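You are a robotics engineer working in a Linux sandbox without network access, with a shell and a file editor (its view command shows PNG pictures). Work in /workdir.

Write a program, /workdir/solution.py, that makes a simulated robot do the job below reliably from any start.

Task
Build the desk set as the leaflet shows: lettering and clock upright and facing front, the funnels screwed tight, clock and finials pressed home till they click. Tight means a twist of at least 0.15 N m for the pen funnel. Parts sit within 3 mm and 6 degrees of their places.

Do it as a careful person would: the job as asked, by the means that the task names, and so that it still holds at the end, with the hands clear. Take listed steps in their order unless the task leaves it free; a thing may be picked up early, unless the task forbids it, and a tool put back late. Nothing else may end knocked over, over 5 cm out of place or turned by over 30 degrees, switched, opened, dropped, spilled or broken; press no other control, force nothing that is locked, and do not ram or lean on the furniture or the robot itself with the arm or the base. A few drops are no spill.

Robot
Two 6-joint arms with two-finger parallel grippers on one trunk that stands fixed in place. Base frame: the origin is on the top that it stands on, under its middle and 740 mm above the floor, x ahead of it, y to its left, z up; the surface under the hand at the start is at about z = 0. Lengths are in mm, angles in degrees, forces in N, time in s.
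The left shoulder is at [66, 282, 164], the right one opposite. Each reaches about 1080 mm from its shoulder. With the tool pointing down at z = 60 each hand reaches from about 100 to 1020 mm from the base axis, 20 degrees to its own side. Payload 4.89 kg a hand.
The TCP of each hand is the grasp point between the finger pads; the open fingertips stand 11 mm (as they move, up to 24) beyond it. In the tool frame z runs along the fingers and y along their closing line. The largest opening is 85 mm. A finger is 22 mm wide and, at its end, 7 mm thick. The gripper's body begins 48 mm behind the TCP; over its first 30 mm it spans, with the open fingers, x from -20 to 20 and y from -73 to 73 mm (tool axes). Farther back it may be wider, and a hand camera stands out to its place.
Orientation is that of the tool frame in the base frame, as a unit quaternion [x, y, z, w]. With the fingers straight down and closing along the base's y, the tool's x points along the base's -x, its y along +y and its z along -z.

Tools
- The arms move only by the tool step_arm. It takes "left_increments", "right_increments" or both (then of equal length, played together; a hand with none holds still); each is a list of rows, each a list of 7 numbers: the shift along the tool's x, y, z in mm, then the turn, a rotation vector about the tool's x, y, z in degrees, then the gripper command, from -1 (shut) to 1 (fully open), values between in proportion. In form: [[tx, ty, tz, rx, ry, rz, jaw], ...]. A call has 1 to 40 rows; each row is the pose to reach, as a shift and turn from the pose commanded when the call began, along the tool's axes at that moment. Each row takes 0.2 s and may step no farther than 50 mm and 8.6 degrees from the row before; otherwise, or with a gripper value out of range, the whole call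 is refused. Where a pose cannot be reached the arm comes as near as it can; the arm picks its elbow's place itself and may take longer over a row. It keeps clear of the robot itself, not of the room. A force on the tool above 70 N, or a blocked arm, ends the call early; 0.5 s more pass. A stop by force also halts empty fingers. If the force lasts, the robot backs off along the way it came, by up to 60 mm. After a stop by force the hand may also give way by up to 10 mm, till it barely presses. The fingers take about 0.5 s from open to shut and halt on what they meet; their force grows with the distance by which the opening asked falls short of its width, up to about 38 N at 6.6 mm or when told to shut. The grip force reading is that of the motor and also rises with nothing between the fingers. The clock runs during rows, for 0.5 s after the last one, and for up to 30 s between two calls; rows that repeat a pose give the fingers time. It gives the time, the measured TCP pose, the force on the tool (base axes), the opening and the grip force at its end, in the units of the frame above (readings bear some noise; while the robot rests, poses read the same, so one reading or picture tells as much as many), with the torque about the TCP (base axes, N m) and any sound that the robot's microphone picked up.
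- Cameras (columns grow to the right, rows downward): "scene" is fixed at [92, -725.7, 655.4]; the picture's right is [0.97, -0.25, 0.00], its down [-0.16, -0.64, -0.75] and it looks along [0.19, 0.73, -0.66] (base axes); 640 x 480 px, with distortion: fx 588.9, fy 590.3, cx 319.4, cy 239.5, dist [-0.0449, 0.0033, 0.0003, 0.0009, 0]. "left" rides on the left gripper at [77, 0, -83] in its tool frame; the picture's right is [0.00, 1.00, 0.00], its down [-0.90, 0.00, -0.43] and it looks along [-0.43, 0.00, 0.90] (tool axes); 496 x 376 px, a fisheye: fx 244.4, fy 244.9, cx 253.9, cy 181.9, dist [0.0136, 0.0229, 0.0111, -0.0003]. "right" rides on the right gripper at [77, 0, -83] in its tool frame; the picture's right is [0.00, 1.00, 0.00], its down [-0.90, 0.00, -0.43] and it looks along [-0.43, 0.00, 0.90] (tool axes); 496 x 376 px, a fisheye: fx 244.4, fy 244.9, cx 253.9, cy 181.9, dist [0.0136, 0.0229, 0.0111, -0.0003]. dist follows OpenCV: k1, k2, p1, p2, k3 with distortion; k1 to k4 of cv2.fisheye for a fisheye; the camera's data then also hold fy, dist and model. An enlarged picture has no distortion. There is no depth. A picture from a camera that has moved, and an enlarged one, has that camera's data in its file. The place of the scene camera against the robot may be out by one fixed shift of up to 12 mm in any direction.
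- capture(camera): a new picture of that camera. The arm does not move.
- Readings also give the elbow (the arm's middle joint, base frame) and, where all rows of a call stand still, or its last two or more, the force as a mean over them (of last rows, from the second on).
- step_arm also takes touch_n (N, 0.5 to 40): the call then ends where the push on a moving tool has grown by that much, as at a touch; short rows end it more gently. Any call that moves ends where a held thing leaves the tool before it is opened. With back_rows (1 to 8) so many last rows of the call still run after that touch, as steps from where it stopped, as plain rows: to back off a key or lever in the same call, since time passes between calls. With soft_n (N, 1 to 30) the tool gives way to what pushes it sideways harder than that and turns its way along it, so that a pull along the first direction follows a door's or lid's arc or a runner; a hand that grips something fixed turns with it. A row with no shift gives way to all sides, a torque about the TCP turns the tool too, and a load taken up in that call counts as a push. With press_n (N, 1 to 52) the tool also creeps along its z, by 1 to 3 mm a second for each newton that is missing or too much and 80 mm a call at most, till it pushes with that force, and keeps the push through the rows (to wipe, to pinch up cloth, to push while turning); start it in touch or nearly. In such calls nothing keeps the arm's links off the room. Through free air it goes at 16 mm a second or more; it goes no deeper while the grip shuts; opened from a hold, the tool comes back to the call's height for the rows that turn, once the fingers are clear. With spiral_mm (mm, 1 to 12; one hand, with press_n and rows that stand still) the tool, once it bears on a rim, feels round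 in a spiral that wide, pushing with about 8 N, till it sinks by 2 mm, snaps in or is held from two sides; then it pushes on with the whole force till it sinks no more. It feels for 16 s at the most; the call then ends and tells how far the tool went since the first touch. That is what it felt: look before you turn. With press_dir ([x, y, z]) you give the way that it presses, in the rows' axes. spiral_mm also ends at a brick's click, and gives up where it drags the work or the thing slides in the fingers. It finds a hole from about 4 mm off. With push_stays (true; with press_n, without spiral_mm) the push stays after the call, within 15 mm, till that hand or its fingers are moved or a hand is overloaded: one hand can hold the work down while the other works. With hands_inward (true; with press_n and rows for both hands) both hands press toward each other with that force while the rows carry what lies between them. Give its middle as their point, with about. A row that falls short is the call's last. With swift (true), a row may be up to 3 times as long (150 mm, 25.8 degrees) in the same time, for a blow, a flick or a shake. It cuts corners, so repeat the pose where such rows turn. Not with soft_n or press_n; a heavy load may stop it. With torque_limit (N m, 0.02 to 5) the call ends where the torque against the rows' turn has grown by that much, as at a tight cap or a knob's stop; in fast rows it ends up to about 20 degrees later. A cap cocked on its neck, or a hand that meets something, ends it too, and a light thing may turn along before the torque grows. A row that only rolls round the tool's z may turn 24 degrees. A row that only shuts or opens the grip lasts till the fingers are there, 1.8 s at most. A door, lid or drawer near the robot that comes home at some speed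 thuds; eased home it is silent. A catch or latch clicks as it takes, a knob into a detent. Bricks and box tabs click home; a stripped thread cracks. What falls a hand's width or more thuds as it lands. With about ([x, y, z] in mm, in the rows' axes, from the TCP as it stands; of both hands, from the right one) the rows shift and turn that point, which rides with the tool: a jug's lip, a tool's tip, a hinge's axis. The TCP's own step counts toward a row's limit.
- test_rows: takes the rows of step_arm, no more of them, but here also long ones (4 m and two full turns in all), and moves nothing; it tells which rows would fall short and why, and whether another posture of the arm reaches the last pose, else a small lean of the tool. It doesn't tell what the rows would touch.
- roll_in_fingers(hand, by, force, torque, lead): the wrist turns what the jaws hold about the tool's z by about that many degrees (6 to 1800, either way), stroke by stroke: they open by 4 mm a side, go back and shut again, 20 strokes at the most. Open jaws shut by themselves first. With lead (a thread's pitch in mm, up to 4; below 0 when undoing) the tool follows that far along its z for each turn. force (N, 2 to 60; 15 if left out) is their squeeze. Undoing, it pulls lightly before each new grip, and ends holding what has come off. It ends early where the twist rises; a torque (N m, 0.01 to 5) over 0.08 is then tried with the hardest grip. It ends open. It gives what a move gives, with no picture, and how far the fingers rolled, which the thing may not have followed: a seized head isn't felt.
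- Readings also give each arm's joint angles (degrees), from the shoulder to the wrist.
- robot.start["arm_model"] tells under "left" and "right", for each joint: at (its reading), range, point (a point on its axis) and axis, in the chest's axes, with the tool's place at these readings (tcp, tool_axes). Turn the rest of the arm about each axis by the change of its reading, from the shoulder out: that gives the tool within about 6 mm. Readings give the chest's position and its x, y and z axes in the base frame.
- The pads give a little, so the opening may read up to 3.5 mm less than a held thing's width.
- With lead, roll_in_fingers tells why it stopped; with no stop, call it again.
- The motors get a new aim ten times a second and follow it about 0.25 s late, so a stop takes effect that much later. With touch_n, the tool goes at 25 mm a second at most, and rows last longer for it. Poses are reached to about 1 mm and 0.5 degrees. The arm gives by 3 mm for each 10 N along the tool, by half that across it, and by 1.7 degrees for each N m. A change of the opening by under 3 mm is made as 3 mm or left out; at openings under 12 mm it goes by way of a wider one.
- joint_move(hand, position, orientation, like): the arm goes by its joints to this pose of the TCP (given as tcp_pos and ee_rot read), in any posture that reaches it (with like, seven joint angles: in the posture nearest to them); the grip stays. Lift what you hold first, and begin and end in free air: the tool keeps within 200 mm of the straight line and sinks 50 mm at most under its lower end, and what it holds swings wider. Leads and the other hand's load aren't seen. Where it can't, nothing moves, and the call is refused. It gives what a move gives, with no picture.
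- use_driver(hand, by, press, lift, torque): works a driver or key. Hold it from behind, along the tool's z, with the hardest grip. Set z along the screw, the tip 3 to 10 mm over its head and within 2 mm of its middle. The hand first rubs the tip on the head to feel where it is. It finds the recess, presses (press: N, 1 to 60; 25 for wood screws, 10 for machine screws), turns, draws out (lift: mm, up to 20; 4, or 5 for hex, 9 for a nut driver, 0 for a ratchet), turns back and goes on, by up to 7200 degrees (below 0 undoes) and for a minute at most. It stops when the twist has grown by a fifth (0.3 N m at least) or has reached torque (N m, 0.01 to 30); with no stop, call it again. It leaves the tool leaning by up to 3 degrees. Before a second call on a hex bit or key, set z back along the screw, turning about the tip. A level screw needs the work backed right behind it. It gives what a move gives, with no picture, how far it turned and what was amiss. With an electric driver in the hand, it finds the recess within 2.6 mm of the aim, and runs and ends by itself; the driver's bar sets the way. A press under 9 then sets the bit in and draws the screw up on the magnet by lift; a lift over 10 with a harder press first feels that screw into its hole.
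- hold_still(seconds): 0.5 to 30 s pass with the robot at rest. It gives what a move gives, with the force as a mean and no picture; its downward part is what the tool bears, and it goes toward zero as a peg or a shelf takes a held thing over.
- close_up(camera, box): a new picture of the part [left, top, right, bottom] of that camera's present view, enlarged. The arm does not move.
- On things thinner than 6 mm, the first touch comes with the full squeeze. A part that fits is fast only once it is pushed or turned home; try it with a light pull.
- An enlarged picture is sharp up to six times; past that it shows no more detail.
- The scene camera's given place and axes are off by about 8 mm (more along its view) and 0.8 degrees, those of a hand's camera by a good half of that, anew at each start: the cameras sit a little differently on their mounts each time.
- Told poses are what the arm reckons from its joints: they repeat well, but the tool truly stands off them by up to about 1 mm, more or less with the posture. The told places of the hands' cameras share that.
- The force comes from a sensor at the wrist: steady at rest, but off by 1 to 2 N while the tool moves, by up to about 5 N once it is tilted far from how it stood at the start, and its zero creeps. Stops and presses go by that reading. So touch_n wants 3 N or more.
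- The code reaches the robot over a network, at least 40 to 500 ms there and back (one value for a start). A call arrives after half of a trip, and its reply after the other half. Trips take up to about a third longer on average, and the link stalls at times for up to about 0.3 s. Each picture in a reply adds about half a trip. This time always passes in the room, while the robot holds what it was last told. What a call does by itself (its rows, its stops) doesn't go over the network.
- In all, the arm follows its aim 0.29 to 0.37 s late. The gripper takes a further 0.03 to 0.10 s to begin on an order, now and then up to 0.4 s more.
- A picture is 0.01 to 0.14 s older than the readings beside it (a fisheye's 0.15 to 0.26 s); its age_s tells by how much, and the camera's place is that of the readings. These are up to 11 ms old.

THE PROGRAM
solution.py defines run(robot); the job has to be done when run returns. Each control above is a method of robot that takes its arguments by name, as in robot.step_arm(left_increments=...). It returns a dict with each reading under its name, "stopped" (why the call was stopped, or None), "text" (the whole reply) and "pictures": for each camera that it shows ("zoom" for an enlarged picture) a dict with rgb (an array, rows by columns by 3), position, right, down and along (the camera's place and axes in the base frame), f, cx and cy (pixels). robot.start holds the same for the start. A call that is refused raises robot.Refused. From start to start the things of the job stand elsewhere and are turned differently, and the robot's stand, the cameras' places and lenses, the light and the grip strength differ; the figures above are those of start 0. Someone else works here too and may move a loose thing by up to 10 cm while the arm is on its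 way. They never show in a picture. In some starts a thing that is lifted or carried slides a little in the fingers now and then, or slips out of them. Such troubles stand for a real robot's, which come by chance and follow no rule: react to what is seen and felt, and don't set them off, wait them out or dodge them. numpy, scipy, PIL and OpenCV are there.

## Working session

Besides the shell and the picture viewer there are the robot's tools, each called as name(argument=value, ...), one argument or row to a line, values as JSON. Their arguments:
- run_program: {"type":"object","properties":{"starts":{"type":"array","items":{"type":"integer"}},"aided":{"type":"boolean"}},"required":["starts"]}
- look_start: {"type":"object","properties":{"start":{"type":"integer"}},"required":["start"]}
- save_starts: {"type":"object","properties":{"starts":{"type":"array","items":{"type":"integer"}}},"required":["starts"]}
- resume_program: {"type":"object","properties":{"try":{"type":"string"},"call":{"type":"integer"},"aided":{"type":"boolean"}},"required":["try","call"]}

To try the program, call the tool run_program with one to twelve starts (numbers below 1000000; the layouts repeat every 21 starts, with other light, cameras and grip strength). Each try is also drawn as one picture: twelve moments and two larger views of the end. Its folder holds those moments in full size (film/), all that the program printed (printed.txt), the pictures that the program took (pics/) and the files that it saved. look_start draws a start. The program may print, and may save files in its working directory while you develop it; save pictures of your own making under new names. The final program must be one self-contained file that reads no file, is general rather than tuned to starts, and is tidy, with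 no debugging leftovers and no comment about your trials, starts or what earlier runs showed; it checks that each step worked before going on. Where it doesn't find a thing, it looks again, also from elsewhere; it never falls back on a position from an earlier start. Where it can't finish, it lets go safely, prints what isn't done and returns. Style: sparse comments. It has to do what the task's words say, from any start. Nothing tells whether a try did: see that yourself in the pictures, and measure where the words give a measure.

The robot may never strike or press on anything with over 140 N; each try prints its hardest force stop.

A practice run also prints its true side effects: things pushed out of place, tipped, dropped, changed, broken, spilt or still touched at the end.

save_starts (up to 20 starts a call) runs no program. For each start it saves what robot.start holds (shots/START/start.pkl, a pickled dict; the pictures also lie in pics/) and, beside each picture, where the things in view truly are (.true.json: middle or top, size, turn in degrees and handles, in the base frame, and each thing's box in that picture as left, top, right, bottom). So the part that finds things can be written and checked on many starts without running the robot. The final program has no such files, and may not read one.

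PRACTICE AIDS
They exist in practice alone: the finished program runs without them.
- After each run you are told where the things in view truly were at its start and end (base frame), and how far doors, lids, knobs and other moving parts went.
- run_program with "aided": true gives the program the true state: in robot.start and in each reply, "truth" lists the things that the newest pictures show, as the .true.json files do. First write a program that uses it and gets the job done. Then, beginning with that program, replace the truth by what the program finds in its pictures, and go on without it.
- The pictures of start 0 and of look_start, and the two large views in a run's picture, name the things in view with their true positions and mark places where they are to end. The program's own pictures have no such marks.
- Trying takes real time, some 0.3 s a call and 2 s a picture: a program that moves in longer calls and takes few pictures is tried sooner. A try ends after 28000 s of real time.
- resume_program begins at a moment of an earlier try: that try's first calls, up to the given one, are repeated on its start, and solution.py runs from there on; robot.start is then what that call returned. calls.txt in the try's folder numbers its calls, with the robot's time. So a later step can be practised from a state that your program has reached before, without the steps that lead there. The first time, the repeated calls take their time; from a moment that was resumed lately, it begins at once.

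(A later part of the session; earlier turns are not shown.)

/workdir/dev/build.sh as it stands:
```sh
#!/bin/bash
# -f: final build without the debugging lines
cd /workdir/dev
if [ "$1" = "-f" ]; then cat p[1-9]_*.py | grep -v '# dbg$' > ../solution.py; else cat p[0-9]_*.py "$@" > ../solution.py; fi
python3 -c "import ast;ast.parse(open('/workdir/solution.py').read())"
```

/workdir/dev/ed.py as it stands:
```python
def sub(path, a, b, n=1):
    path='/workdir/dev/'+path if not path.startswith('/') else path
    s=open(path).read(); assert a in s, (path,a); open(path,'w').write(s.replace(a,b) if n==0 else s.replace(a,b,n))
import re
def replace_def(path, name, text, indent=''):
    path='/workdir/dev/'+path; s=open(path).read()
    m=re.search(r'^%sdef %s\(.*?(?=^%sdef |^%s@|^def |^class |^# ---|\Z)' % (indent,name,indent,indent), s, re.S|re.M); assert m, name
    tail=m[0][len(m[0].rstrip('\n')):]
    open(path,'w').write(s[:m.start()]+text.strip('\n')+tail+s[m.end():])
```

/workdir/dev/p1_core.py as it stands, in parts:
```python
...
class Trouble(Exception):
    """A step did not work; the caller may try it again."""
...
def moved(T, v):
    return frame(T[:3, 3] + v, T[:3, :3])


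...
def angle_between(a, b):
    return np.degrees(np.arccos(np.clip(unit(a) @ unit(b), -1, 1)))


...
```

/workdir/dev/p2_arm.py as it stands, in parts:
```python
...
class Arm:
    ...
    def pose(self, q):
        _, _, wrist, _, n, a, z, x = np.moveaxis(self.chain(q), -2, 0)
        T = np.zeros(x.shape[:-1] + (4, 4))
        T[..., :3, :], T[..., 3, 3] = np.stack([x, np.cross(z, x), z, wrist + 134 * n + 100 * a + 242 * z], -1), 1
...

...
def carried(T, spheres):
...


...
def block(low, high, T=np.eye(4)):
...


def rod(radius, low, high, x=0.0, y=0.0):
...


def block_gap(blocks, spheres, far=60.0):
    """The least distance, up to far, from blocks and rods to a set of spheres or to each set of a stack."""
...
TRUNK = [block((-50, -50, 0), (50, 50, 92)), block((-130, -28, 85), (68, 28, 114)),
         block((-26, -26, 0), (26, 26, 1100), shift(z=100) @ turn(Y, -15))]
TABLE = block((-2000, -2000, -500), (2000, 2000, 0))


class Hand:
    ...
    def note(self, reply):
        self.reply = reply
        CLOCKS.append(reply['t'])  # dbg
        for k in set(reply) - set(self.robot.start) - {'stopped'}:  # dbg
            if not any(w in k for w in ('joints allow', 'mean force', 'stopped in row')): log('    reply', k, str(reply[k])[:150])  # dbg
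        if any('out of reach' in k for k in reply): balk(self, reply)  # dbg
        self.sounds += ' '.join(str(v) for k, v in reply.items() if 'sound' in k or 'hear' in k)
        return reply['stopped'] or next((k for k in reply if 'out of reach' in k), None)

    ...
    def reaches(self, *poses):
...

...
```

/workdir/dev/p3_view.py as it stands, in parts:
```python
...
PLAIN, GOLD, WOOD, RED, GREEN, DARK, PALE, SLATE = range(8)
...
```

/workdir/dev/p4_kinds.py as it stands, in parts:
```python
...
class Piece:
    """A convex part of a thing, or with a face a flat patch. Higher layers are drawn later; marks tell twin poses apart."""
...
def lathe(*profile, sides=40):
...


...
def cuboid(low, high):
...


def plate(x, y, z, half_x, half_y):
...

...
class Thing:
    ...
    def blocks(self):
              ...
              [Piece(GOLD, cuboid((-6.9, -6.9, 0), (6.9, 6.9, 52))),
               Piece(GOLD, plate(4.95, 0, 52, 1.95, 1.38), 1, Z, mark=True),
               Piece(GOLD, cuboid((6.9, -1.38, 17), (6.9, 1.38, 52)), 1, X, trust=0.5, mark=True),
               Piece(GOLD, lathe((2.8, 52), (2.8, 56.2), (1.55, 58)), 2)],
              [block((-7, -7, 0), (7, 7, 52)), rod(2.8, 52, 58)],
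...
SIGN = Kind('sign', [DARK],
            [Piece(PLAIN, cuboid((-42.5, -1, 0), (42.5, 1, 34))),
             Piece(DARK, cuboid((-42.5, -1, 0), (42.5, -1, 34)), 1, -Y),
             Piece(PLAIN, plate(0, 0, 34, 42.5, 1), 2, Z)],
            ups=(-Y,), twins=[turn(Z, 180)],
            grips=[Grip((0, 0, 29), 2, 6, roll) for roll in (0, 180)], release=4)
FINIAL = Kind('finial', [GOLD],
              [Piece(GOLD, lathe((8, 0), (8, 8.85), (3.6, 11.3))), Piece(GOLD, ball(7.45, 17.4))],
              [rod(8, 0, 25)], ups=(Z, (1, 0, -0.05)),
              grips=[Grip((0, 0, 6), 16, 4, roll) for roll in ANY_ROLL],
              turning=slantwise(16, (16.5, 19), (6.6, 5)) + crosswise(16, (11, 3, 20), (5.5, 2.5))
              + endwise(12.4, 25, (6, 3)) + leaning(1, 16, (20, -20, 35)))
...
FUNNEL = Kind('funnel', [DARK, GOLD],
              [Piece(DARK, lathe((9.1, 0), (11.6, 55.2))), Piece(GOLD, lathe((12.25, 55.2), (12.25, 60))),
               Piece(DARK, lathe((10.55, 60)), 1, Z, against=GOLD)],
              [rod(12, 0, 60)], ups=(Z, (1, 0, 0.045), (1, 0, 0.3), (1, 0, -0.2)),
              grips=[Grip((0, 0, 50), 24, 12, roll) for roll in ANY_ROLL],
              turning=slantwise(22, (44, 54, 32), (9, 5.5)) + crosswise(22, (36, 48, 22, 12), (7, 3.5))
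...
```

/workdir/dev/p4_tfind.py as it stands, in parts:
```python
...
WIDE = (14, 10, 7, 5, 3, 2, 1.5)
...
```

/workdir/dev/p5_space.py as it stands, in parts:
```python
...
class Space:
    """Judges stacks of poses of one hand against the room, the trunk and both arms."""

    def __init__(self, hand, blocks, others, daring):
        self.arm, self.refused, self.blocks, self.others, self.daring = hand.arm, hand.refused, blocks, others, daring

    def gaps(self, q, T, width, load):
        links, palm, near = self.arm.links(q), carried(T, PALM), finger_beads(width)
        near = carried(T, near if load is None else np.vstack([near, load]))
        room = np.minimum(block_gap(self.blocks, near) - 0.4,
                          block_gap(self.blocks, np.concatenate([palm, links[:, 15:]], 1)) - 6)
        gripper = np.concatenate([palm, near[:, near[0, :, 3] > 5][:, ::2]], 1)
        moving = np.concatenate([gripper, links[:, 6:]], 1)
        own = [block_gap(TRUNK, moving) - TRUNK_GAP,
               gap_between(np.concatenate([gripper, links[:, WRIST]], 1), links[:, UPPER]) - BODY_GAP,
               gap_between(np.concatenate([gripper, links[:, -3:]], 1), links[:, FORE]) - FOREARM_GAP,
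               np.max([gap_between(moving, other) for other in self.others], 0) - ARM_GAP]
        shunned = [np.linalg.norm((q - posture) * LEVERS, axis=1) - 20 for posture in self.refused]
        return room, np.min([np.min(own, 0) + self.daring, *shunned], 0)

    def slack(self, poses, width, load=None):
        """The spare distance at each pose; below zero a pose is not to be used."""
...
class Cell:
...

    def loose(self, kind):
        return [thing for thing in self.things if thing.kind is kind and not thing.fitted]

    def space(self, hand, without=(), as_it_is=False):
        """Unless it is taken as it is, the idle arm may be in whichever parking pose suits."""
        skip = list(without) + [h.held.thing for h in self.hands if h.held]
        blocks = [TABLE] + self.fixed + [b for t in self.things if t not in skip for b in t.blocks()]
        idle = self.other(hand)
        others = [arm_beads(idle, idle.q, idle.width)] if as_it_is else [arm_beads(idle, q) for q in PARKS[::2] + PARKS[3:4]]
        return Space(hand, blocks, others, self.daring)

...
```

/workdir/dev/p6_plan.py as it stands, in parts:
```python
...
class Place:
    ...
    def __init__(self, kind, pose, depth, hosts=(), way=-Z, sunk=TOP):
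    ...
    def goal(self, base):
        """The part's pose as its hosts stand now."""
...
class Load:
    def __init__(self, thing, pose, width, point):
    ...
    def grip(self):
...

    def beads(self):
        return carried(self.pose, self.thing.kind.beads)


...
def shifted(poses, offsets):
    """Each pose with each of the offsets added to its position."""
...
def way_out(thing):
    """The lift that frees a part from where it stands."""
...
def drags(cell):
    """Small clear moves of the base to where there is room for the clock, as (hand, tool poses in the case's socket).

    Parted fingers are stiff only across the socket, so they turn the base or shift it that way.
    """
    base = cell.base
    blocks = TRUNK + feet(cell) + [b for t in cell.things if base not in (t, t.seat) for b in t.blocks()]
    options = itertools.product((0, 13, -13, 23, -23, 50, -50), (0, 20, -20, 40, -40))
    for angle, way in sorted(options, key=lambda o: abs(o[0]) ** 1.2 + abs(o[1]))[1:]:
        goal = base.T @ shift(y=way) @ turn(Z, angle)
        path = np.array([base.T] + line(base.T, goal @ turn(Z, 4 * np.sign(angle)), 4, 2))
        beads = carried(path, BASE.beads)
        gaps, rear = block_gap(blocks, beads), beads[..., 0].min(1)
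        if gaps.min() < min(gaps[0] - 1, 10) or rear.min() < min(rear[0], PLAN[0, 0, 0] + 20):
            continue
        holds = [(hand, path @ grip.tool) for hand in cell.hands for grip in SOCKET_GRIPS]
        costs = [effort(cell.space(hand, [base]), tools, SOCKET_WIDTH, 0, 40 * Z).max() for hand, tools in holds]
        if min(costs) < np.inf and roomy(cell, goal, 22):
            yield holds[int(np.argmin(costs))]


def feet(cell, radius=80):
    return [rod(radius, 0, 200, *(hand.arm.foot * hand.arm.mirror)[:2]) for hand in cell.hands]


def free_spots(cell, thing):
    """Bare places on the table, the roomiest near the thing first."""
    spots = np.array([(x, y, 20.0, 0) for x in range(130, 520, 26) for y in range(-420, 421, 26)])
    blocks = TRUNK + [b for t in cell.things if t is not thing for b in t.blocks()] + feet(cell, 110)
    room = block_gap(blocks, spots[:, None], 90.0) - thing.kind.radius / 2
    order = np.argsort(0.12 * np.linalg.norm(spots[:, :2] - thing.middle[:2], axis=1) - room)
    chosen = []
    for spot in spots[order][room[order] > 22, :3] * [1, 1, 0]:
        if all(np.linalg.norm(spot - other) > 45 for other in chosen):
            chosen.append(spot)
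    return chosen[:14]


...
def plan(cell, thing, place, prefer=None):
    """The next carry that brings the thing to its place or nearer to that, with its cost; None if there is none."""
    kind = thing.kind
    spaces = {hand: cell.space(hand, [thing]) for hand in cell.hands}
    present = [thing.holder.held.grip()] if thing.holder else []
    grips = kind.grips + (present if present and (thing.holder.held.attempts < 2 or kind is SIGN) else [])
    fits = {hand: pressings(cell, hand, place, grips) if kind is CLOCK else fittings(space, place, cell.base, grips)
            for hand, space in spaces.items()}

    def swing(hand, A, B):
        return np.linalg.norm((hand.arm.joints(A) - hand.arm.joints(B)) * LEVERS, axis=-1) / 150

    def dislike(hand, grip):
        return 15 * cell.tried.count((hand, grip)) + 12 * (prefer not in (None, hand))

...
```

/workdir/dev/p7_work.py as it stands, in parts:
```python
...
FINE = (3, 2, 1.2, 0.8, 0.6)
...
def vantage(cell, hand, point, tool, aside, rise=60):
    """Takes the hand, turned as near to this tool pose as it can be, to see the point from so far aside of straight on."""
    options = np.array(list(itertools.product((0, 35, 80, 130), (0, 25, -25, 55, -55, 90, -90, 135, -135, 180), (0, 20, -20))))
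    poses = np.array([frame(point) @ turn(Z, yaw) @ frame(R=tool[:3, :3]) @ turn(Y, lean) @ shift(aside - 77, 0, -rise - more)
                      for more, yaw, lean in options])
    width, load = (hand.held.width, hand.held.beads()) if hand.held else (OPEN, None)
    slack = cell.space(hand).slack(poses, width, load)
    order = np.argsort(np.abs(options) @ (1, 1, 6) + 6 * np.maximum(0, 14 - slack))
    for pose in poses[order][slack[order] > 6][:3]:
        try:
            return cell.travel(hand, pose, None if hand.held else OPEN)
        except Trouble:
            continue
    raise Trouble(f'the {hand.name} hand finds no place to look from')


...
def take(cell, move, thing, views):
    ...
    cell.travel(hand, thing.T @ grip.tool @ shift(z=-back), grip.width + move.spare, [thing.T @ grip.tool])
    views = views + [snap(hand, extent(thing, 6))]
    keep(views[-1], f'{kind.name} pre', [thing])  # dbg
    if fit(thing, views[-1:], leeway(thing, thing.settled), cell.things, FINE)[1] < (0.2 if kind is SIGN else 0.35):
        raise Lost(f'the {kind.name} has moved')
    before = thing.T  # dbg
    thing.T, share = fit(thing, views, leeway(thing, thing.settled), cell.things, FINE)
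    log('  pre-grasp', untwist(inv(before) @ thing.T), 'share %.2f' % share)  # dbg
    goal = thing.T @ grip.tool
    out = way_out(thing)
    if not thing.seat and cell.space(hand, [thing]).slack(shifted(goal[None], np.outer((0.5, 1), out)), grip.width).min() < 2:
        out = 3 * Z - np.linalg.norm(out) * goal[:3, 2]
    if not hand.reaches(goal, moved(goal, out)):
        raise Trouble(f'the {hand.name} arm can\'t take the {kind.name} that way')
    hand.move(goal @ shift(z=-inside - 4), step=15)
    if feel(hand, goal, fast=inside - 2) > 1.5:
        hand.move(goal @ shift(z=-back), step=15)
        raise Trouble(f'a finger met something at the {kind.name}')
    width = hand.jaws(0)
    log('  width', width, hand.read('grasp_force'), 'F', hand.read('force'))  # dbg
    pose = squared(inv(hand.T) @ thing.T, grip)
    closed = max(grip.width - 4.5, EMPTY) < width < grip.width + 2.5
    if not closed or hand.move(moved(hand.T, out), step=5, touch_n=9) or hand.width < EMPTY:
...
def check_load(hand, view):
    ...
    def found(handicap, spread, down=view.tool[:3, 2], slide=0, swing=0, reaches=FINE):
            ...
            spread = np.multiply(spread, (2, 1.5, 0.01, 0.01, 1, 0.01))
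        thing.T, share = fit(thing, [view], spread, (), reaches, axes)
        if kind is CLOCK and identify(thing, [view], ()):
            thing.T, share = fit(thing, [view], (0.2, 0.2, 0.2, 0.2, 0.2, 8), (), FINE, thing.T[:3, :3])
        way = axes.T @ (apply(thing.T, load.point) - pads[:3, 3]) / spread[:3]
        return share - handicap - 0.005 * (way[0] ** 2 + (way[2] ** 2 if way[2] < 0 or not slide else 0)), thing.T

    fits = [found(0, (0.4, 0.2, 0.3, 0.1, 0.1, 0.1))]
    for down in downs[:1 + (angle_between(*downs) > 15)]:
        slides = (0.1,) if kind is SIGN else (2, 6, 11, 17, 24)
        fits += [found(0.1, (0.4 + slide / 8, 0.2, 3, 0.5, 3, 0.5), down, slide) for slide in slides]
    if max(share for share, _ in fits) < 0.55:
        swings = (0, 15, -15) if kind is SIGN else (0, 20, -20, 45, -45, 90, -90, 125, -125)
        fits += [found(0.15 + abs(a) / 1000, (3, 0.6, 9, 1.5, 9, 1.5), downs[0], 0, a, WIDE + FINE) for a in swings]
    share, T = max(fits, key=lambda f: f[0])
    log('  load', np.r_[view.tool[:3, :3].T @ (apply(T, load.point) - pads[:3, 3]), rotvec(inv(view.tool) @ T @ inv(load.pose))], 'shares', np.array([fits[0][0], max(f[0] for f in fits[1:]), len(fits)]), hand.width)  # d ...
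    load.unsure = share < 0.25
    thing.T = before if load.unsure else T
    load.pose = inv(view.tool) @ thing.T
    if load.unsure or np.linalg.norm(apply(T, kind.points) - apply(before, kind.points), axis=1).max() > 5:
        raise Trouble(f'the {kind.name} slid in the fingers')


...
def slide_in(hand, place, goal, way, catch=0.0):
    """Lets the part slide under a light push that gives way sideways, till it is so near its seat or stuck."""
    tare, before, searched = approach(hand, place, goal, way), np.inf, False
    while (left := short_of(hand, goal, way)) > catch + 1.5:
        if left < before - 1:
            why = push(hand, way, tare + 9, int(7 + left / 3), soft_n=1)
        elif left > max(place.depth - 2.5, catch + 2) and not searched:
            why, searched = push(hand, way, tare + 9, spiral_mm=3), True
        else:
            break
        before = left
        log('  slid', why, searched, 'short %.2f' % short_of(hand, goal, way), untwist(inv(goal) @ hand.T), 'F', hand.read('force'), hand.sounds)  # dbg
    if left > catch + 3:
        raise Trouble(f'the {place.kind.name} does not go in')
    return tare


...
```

View /tmp/o.png

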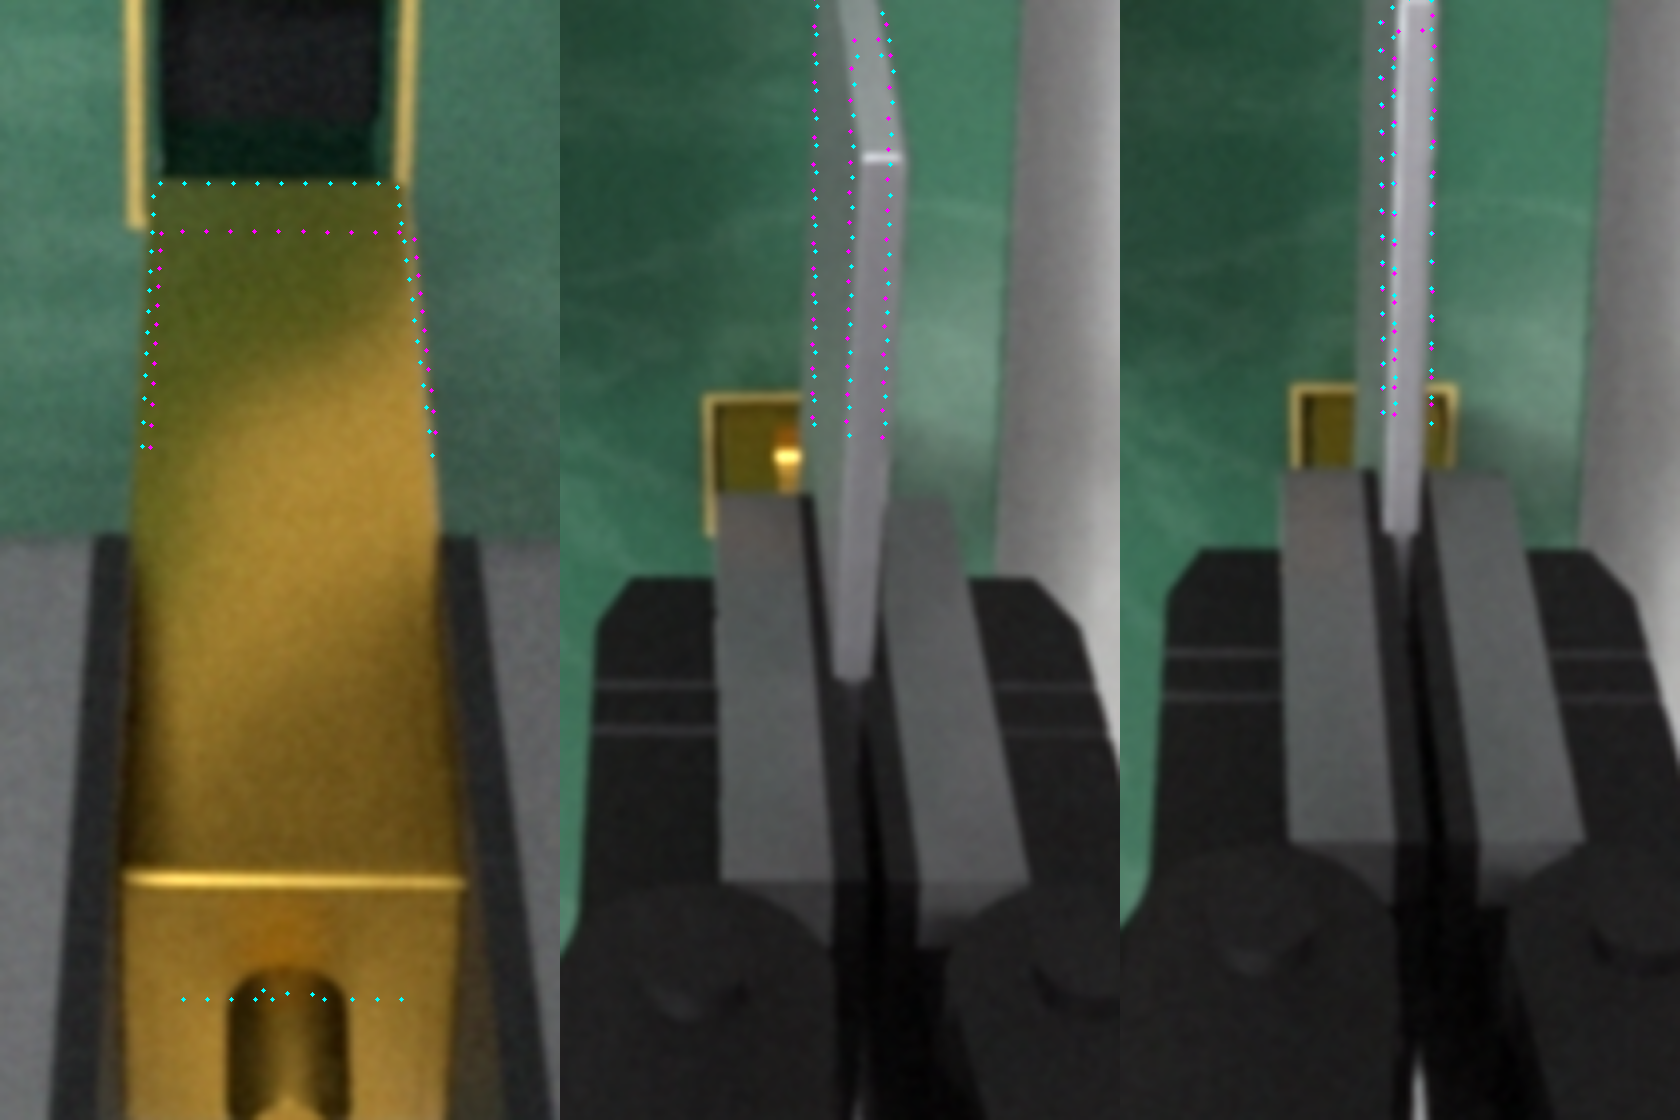

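```bash
cd /workdir; cat > /tmp/e1.py <<'E'
from ed import *
sub('p7_work.py','''    for down in downs[:1 + (angle_between(*downs) > 15)]:
        slides = (0.1,) if kind is SIGN else (2, 6, 11, 17, 24)
        fits += [found(0.1, (0.4 + slide / 8, 0.2, 3, 0.5, 3, 0.5), down, slide) for slide in slides]
    if max(share for share, _ in fits) < 0.55:
        swings = (0, 15, -15) if kind is SIGN else (0, 20, -20, 45, -45, 90, -90, 125, -125)
        fits += [found(0.15 + abs(a) / 1000, (3, 0.6, 9, 1.5, 9, 1.5), downs[0], 0, a, WIDE + FINE) for a in swings]
''','''    for down in downs[:1 + (angle_between(*downs) > 15)]:
        starts = [(1, a) for a in (0, 8, -8, 16, -16)] if kind is SIGN else [(2, 0), (1, 6), (1, -6), (6, 0), (11, 0), (17, 0), (24, 0)]
        fits += [found(0.1, (0.4 + slide / 8, 0.2, 3, 0.5, 3, 0.5), down, slide, swing) for slide, swing in starts]
    if max(share for share, _ in fits) < 0.55 and kind is not SIGN:
        swings = 0, 20, -20, 45, -45, 90, -90, 125, -125
        fits += [found(0.15 + abs(a) / 1000, (3, 0.6, 9, 1.5, 9, 1.5), downs[0], 0, a, WIDE + FINE) for a in swings]
''')
sub('p4_kinds.py','''               Piece(GOLD, plate(4.95, 0, 52, 1.95, 1.38), 1, Z, mark=True),
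               Piece(GOLD, cuboid((6.9, -1.38, 17), (6.9, 1.38, 52)), 1, X, trust=0.5, mark=True),
               Piece(GOLD, lathe((2.8, 52), (2.8, 56.2), (1.55, 58)), 2)],''','''               Piece(GOLD, plate(0, 0, 52, 6.9, 6.9), 1, Z, mark=True),
               Piece(GOLD, plate(4.95, 0, 52, 1.95, 1.38), 2, Z, mark=True),
               Piece(GOLD, cuboid((6.9, -1.38, 17), (6.9, 1.38, 52)), 2, X, trust=0.5, mark=True),
               Piece(GOLD, lathe((2.8, 52), (2.8, 56.2), (1.55, 58)), 3)],''')
E
./py /tmp/e1.py; dev/build.sh; ./py dev/tload.py pillar | sed 's/  */ /g' | cut -c1-150;  ./py dev/tload.py sign | sed 's/  */ /g' | cut -c1-150
```

```text
10 034_start15 pillar g [-0. -0. 1.] | [ 0. -0.4 0.3 0. 0. -0. ] [0.85 0.74 8. ] | was [ 0.15 -0.2 0.09 0.04 0.04 -0.06] 
11 034_start15 pillar g [-0. 0. 1.] | [-0.4 -0.2 0.2 0.3 1.4 -0.3] [0.73 0.75 8. ] | was [-0.16 0.03 -0.3 0.52 1.48 -1. ] 
39 034_start17 pillar g [-0. 0. 1.] | [-0. 0.2 -0.3 0.1 0.1 0. ] [0.9 0.8 8. ] | was [-0.03 0.18 -0.22 0. 0.05 0.01] 
40 034_start17 pillar g [0. 0. 1.] | [-0.3 0.4 3.4 -0.3 0.1 0.1] [0.68 0.78 8. ] | was [ 1.28 0.36 0.87 0.01 -0.08 0.01] 
56 038_start13 pillar g [0. 0. 1.] | [ 0.4 0.2 -0.1 -0. 0.1 0. ] [0.87 0.83 8. ] | was [ 0.38 0.11 -0.04 -0.05 0.06 0.01] 
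57 038_start13 pillar g [-0. 0. 1.] | [-0.4 0.2 0.3 -0. -0.1 0. ] [0.89 0.79 8. ] | was [-0.41 0.24 0.1 -0.02 -0.08 0.01] 
74 038_start15 pillar g [-0. 0. 1.] | [ 1. 0.1 0.1 -0. 0.2 -0. ] [0.87 0.83 8. ] | was [ 0.97 0.57 0.09 0.12 0.06 -0.03] 
75 038_start15 pillar g [ 0. -0. 1.] | [ 0.1 -0. -0.3 0. 0.1 -0. ] [0.84 0.77 8. ] | was [-0.03 0.27 -0.33 0.42 1.35 -0.88] 
167 038_start24 pillar g [0. 0. 1.] | [ 0.4 0.3 0.3 -0. 0. 0. ] [0.91 0.83 8. ] | was [ 0.49 0.26 0.28 -0.04 -0. 0.02] 
168 038_start24 pillar g [-0. 0. 1.] | [ 0.8 0.3 0.1 -0. 0.1 0. ] [0.89 0.81 8. ] | was [ 0.79 0.26 0.14 -0.03 0.06 0.01] 
184 039_start12 pillar g [0. 0. 1.] | [-0.4 0.2 -0.9 -0. 0.3 0. ] [0.82 0.75 8. ] | was [-0.43 0.29 -0.61 0. 0.1 0.03] 
185 039_start12 pillar g [-0. -0. 1.] | [ 0.1 0.1 -0.3 0. 0.1 0. ] [0.93 0.81 8. ] | was [ 0.02 0.11 -0.21 0.01 0.05 0.01] 
204 039_start15 pillar g [ 0. -0. 1.] | [ 0.6 -0.4 0.2 0.1 0.1 -0. ] [0.94 0.88 8. ] | was [ 0.23 0.44 0.75 1.11 0.64 -0.2 ] 
205 039_start15 pillar g [0. 0. 1.] | [-0.2 -0.3 -0.2 -0. 0.1 -0. ] [0.83 0.79 8. ] | was [-0.18 0.01 -0.24 0.05 0.07 -0.06] 
223 039_start37 pillar g [-0. 0. 1.] | [-0.1 -0.6 -0.2 0. 0.1 -0. ] [0.92 0.86 8. ] | was [-0.1 -0.55 -0.11 0.03 0.03 -0.02] 
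224 039_start37 pillar g [0. 0. 1.] | [ 0.9 -0.3 0.2 0.3 3.2 0.1] [0.62 0.7 8. ] | was [ 0.82 0. -0.2 0.28 3.76 -3.2 ] 
244 039_start6 pillar g [0. 0. 1.] | [-0.6 -0.3 22.2 -1. 0.3 -0.1] [0.53 0.69 8. ] SLID | was [ 0.29 -0.41 0.1 -0.01 0.01 -0.01] 
245 039_start6 pillar g [0. 0. 1.] | [-0.6 -0.2 19.8 -1.2 -0.3 -0.3] [0.58 0.7 8. ] SLID | was [ 0.64 -0.21 0.25 0.01 -0.01 -0.01] 
246 039_start6 pillar g [0. 0. 1.] | [-0.6 0.2 18.9 -1.8 -1. -0. ] [0.64 0.85 8. ] SLID | was [-0.94 -0.04 8.35 -2.16 6.81 -0.66] slid in the fingers.
247 039_start6 pillar g [0.1 0. 1. ] | [ 0.1 -0.1 0. 0. 0. -0. ] [0.91 0.84 8. ] | was [ 0.01 -0.06 0.06 0.02 -0. -0.01] 
248 039_start6 pillar g [ 0. -0. 1.] | [ 0.7 -0.6 -0.5 0.1 0.2 -0. ] [0.92 0.78 8. ] | was [ 0.59 -0.76 -0.11 -0.06 0.11 -0. ] 
249 039_start6 pillar g [-0. 0. 1.] | [-0.5 -0.7 -0.6 0. 0.1 -0. ] [0.88 0.82 8. ] | was [-0.58 -0.71 -0.5 0.02 0.07 -0.03] 
266 039_start7 pillar g [-0. -0. 1.] | [-0.2 0.1 0.1 0.1 0. 0. ] [0.88 0.81 8. ] | was [-0.18 0.08 0.02 0.06 -0.04 -0. ] 
267 039_start7 pillar g [-0. 0. 1.] | [-0.1 0.3 0.5 -0.1 -0.1 0. ] [0.86 0.8 8. ] | was [ 0.06 0.37 0.33 -0.12 -0.1 0.02] 
278 039_start9 pillar g [-0. -0. 1.] | [-2.4 0.1 19.6 -0.6 1. 0.1] [0.64 0.75 8. ] SLID | was [ 0.58 0.22 15.98 -1.01 -0.83 -0.24] slid in the fingers
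279 039_start9 pillar g [-0. 0. 1.] | [-0.1 0. -0.1 0.2 0.1 0. ] [0.89 0.81 8. ] | was [-0.04 0.04 -0.05 0.13 0.03 0.01] 
280 039_start9 pillar g [0. 0. 1.] | [-0.1 0.3 0.4 -0.1 -0.1 0. ] [0.93 0.85 8. ] | was [ 0.03 0.23 0.27 -0.11 -0.05 0.01] 
291 040_start7 pillar g [-0. -0. 1.] | [-0.5 0.1 -0.1 0.1 0. 0. ] [0.86 0.74 8. ] | was [-0.34 0.12 -0.14 0.07 -0.02 -0. ] 
292 040_start7 pillar g [-0. 0. 1.] | [-0.6 0.3 2.8 -0.3 -1.2 0.1] [0.59 0.81 8. ] | was [ 0.14 0.35 2. -0.09 -1.92 0.3 ] 
12 034_start15 sign g [ 0. -0. 1.] | [-3. 0.5 1. 0. 8.3 0. ] [0.78 0.78 6. ] SLID | was [ 0.05 0.73 -0. 0.04 0.01 -0.51] 
13 034_start15 sign g [-0. 0. 1.] | [-1.4 -0.1 1. 0. 11.3 0. ] [0.78 0.83 6. ] SLID | was [ 0.51 0.24 0. 0.01 0. -0.42] 
14 034_start15 sign g [0. 0. 1.] | [ 0.3 -0.4 1. 0. 15.4 0. ] [0.72 0.78 6. ] SLID | was [-0.13 0.13 -0. -0.02 0. -0.19] 
15 034_start15 sign g [0. 0. 1.] | [ 0.9 -0.4 1. 0. 16.2 0. ] [0.72 0.79 6. ] SLID | was [ 0.19 0.08 -0. -0.02 -0. -0.15] 
16 034_start15 sign g [ 0. -0. 1.] | [ 0.7 -0.4 1. 0. 16.2 0. ] [0.7 0.76 6. ] SLID | was [ 0.59 0.01 0. -0.02 0.01 -0.07] 
17 034_start15 sign g [-0. 0. 1.] | [ 0.5 -0.4 1. 0. 16.8 0. ] [0.63 0.73 6. ] SLID | was [ 0.29 -0.05 0. -0.01 0. 0.01] 
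18 034_start15 sign g [0. 0. 1.] | [ 0.7 -0.4 1. 0. 17.8 0. ] [0.65 0.76 6. ] SLID | was [ 0.32 0. 0. -0.01 0.01 -0.14] 
19 034_start15 sign g [ 0. -0. 1.] | [ 0. -0.3 1. 0. 17.1 0. ] [0.63 0.71 6. ] SLID | was [ 0.16 -0. 0. -0.01 0. 0.07] 
41 034_start17 sign g [ 0. -0. 1.] | [ 0. 0.2 -0. 0. -0. -0. ] [1. 0.9 6. ] | was [-0.01 0.32 -0. 0.01 -0. -0.21] 
58 038_start13 sign g [-0. -0. 1.] | [-0.2 0.4 -0. -0. -0. 0. ] [1. 0.9 6. ] | was [-0.12 0.38 0. -0.01 0.01 0.02] 
76 038_start15 sign g [-0. 0. 1.] | [ 0.3 -0. -0. 0. -0. 0. ] [0.98 0.9 6. ] | was [ 0.4 0.54 -0. -0.01 -0. -1.17] 
77 038_start15 sign g [-0. 0. 1.] | [-0.4 0.2 -0. -0. 0. 0. ] [0.77 0.69 6. ] | was [-0.4 0.03 -0. -0.06 0. 0.06] 
78 038_start15 sign g [-0. 0. 1.] | [ 1.6 -0.1 0. -0. -0. -0. ] [0.78 0.75 6. ] | was [ 1.36 -0.08 0. -0.07 -0.01 -0.14] 
79 038_start15 sign g [-0. 0. 1.] | [ 0.3 0. 0. -0. 0. 0. ] [0.81 0.78 6. ] | was [ 0.24 -0.01 -0. -0.08 -0. -0.04] 
80 038_start15 sign g [0. 0. 1.] | [ 0.1 0.1 0. -0. 0. 0. ] [0.8 0.72 6. ] | was [ 0.04 0.07 0. -0.08 0. -0.02] 
81 038_start15 sign g [-0. 0. 1.] | [-1.2 0.1 -0. -0. 0. 0. ] [0.77 0.62 6. ] | was [-1. 0.05 -0. -0. 0.01 0.01] 
82 038_start15 sign g [0. 0. 1.] | [-0.1 0.1 -0. -0. 0. 0. ] [0.73 0.67 6. ] | was [-0.04 0.03 0. 0. 0.01 -0.06] 
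169 038_start24 sign g [-0. 0. 1.] | [ 0.6 0.2 0. -0. -0. 0. ] [1. 0.9 6. ] | was [ 0.58 0.29 -0. -0.02 -0.01 -0.13] 
186 039_start12 sign g [0. 0. 1.] | [-0.1 0.3 -0. -0. -0. -0. ] [0.98 0.88 6. ] | was [-0.13 0.27 -0. -0. -0. -0. ] 
206 039_start15 sign g [0. 0. 1.] | [-0. -0.3 0. 0. -0. 0. ] [1. 0.9 6. ] | was [-0.04 -0.35 0. 0. -0. 0. ] 
225 039_start37 sign g [ 0. -0. 1.] | [-0.4 -0.4 -0. -0. -0. -0. ] [0.98 0.88 6. ] | was [-0.38 -0.41 -0. -0. -0. -0. ] 
250 039_start6 sign g [ 0. -0. 1.] | [-0.6 -0.3 0. -0. -0. 0. ] [0.93 0.84 6. ] | was [-0.61 -0.26 0. -0. -0. 0. ] 
268 039_start7 sign g [ 0. -0. 1.] | [-0.5 0.3 -0. -0. 0. -0. ] [1. 0.9 6. ] | was [-0.45 0.25 -0. -0. 0.02 -0. ] 
281 039_start9 sign g [0. 0. 1.] | [ 1. 0.3 0. 0. -0. 0. ] [0.91 0.86 6. ] | was [ 0.98 0.27 0. 0. -0.01 0. ] 
293 040_start7 sign g [ 0. -0. 1.] | [ 1.1 0.4 0. -0. -0. 0. ] [0.99 0.87 6. ] | was [ 1.07 0.44 0. -0. -0.01 0. ] 
```

```bash
cd /workdir; cat > /tmp/e1.py <<'E'
from ed import *
sub('p7_work.py',"[(1, a) for a in (0, 8, -8, 16, -16)]","[(0, a) for a in (0, 8, -8, 16, -16)]")
sub('p2_arm.py',"""TABLE = block((-2000, -2000, -500), (2000, 2000, 0))
""","""TABLE, WALL = block((-2000, -2000, -500), (2000, 2000, 0)), block((685, -2000, 0), (2000, 2000, 2000))
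""")
sub('p2_arm.py',"""            if not any(w in k for w in ('joints allow', 'mean force', 'stopped in row')):""","""            if not any(w in k for w in ('joints allow', 'mean force', 'stopped in row', 'stops so far', 'hardest press')):""")
sub('p5_space.py',"""    def __init__(self, hand, blocks, others, daring):
        self.arm, self.refused, self.blocks, self.others, self.daring = hand.arm, hand.refused, blocks, others, daring
""","""    def __init__(self, cell, hand, blocks, others):
        self.arm, self.refused, self.blocks, self.others = hand.arm, hand.refused, blocks, others
        self.body, self.daring = cell.body(), cell.daring
""")
sub('p5_space.py',"room = np.minimum(block_gap(self.blocks, near) - 0.4,","room = np.minimum(block_gap(self.blocks + self.body, near) - 0.4,")
sub('p5_space.py',"""    def loose(self, kind):""","""    def body(self, radius=77):
        \"\"\"The trunk and the feet of both arms.\"\"\"
        return TRUNK + [rod(radius, 0, 235, *(hand.arm.foot * hand.arm.mirror)[:2]) for hand in self.hands]

    def loose(self, kind):""")
sub('p5_space.py',"blocks = [TABLE] + self.fixed","blocks = [TABLE, WALL] + self.fixed")
sub('p5_space.py',"return Space(hand, blocks, others, self.daring)","return Space(self, hand, blocks, others)")
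sub('p6_plan.py',"blocks = TRUNK + feet(cell) + [b","blocks = cell.body() + [b")
sub('p6_plan.py',"""def feet(cell, radius=80):
    return [rod(radius, 0, 200, *(hand.arm.foot * hand.arm.mirror)[:2]) for hand in cell.hands]


""","")
sub('p6_plan.py',"blocks = TRUNK + [b for t in cell.things if t is not thing for b in t.blocks()] + feet(cell, 110)","blocks = cell.body(110) + [b for t in cell.things if t is not thing for b in t.blocks()]")
sub('p6_plan.py',"""    grips = kind.grips + (present if present and (thing.holder.held.attempts < 2 or kind is SIGN) else [])
""","""    grips = kind.grips + [grip for grip in present if thing.holder.held.fit_for_use()]
""")
sub('p6_plan.py',"""    def beads(self):
        return carried(self.pose""","""    def fit_for_use(self):
        \"\"\"Whether the part may be fitted as it is held: pressing and screwing want the fingers along its axis.\"\"\"
        kind = self.thing.kind
        slant = angle_between(self.pose[:3, 2], -Z)
        return kind is SIGN or self.attempts < 2 and slant < {FUNNEL: 4, FINIAL: 25}.get(kind, 180)

    def beads(self):
        return carried(self.pose""")
sub('p7_work.py',"""    order = np.argsort(np.abs(options) @ (1, 1, 6) + 6 * np.maximum(0, 14 - slack))
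""","""    eyes = carried(poses, np.r_[hand.lens[:3, 3], 0][None])
    sight = block_gap(cell.body(66), eyes + np.linspace(0, 0.9, 8)[:, None] * (np.r_[point, 0] - eyes))
    order = np.argsort(np.abs(options) @ (1, 1, 6) + 6 * np.maximum(0, 14 - slack) + 15 * np.maximum(0, 22 - sight))
""")
sub('p7_work.py',"""    goal = thing.T @ grip.tool
    out = way_out(thing)
    if not thing.seat and cell.space(hand, [thing]).slack(shifted(goal[None], np.outer((0.5, 1), out)), grip.width).min() < 2:
        out = 3 * Z - np.linalg.norm(out) * goal[:3, 2]
    if not hand.reaches(goal, moved(goal, out)):
        raise Trouble(f'the {hand.name} arm can\\'t take the {kind.name} that way')
""","""    goal, lift = thing.T @ grip.tool, way_out(thing)
    cramped = cell.space(hand, [thing]).slack(shifted(goal[None], np.outer((0.5, 1), lift)), grip.width).min() < 2
    outs = [lift] if thing.seat else [lift, 3 * Z - np.linalg.norm(lift) * goal[:3, 2]][int(cramped):]
    out = next((out for out in outs if hand.reaches(goal, moved(goal, out))), None)
    if out is None:
        raise Trouble(f'the {hand.name} arm can\\'t take the {kind.name} that way')
""")
sub('p7_work.py',"    if left > catch + 3:","    if left > catch + max(3, 0.4 * place.depth):")
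E
./py /tmp/e1.py; dev/build.sh; grep -n "feet(" dev/*.py | head; cat dev/tplan3.py; sed -n 1,40p dev/tplan2.py
```

```text
from ck import *
def first(run):
    d=pickle.load(open(glob.glob(f'/workdir/runs/{run}')[0]+'/x.pkl','rb'))
    return min(int(k.split()[1]) for k in d if k.startswith('ckpt'))
def chain(c,t,pl):
    s=''
    for k in range(5):
        c.daring=0; m=plan(c,t,pl)[1]
        while not m and c.daring<18: c.daring+=6; m=plan(c,t,pl)[1]
        if m is None: return s+'FAIL'
        s+=m.hand.name[0].upper()+'%d'%round(angle_between(-m.grip.tool[:3,2],Z))+('n' if m.spare<16 else '')+'!'*(c.daring//6)
        c.daring=0
        if m.rest is None: return s
        t.T=m.rest; t.sunk=-50; t.seat=None; s+='>'
        if 0.2<t.T[2,2]<0.6: t.T=upright(t.T[:3,3]*[1,1,0])
    return s+'LOOP'
def prepare(c):
    for t in c.things:
        if not t.kind.fixture and t.sunk<0: S.settle(t,c.things)
def simulate(c,steps,n):
    o=[]; t0=time.time(); prepare(c)
    for pl in steps:
        loose=c.loose(pl.kind)
        if not loose: o.append(pl.kind.name+' absent'); t=Thing(pl.kind,np.eye(4)); c.things.append(t)
        else:
            t=min(loose,key=lambda t:plan(c,t,pl)[0]) if len(loose)>1 else loose[0]
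            o.append(pl.kind.name[-4:]+':'+chain(c,t,pl))
        t.T=pl.goal(c.base); t.fitted=True; pl.thing=t
    print(n,'%.0fs'%(time.time()-t0),' '.join(o))
if __name__=='__main__':
    for r in sys.argv[1:]: simulate(*cell_at(r+'/../'+r,first(r)),r)
from tplan import *
import os
def seen(s):
    f=f'/tmp/seen{s}.pkl'
    if not os.path.exists(f):
        V,H=loadcal(s); views=[v for k,v in V.items() if k[0]=='s']
        base=find_base(views); base.T[2,3]=0; things=[base,find_leaflet(views,base)]+find_stands(views)
        things+=find_parts([CASE,CLOCK]+[FINIAL,ROSETTE,FUNNEL]*2,views,things)
        pickle.dump([(t.kind.name,t.T,t.sunk) for t in things],open(f,'wb'))
    K={k.name:k for k in vars(S).values() if isinstance(k,Kind)}
    c=Cell(Fake(s,S)); c.fixed=[]; c.things=[Thing(K[n],T,sunk) for n,T,sunk in pickle.load(open(f,'rb'))]; c.base=c.things[0]
    tr=truth(s)
    for t in c.things:
        if t.kind is CLOCK:
            x=[x for x in tr if x['name']=='clock insert']; t.T=upright(t.T[:3,3],x[0]['yaw'] if x else 0)
        if t.kind is CASE: t.T=upright(t.middle*[1,1,0],[x for x in tr if x['name']=='clock case'][0]['yaw'])@CASE.rests[0]
        elif not t.kind.fixture: S.settle(t,c.things)
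    orient_board(c.things)
    return c
def simulate(c,n):
    o=[]; t0=time.time()
    for pl in places():
        loose=[t for t in c.things if t.kind is pl.kind and t.seat!=1]
        if not loose:
            o.append(pl.kind.name+' absent'); pl.thing=Thing(pl.kind,c.base.T@pl.pose,seat=1); c.things.append(pl.thing); continue
        t=min(loose,key=lambda t:plan(c,t,pl)[0]) if len(loose)>1 else loose[0]; s=pl.kind.name[-4:]+':'
        for k in range(4):
            m=plan(c,t,pl)[1]
            if m is None: s+='FAIL'; break
            s+=m.hand.name[0].upper()+'%d'%round(angle_between(-m.grip.tool[:3,2],Z))+('n' if m.spare<16 else '')
            if m.rest is None: break
            t.T=m.rest; t.sunk=-50; s+='>'
        t.T=pl.goal(c.base); t.seat=1; pl.thing=t; o.append(s)
    print(n,'%.0fs'%(time.time()-t0),' '.join(o),flush=True)
if __name__=='__main__':
    for s in map(int,sys.argv[1:]) if sys.argv[1:] else RUNS: simulate(seen(s),s)
```

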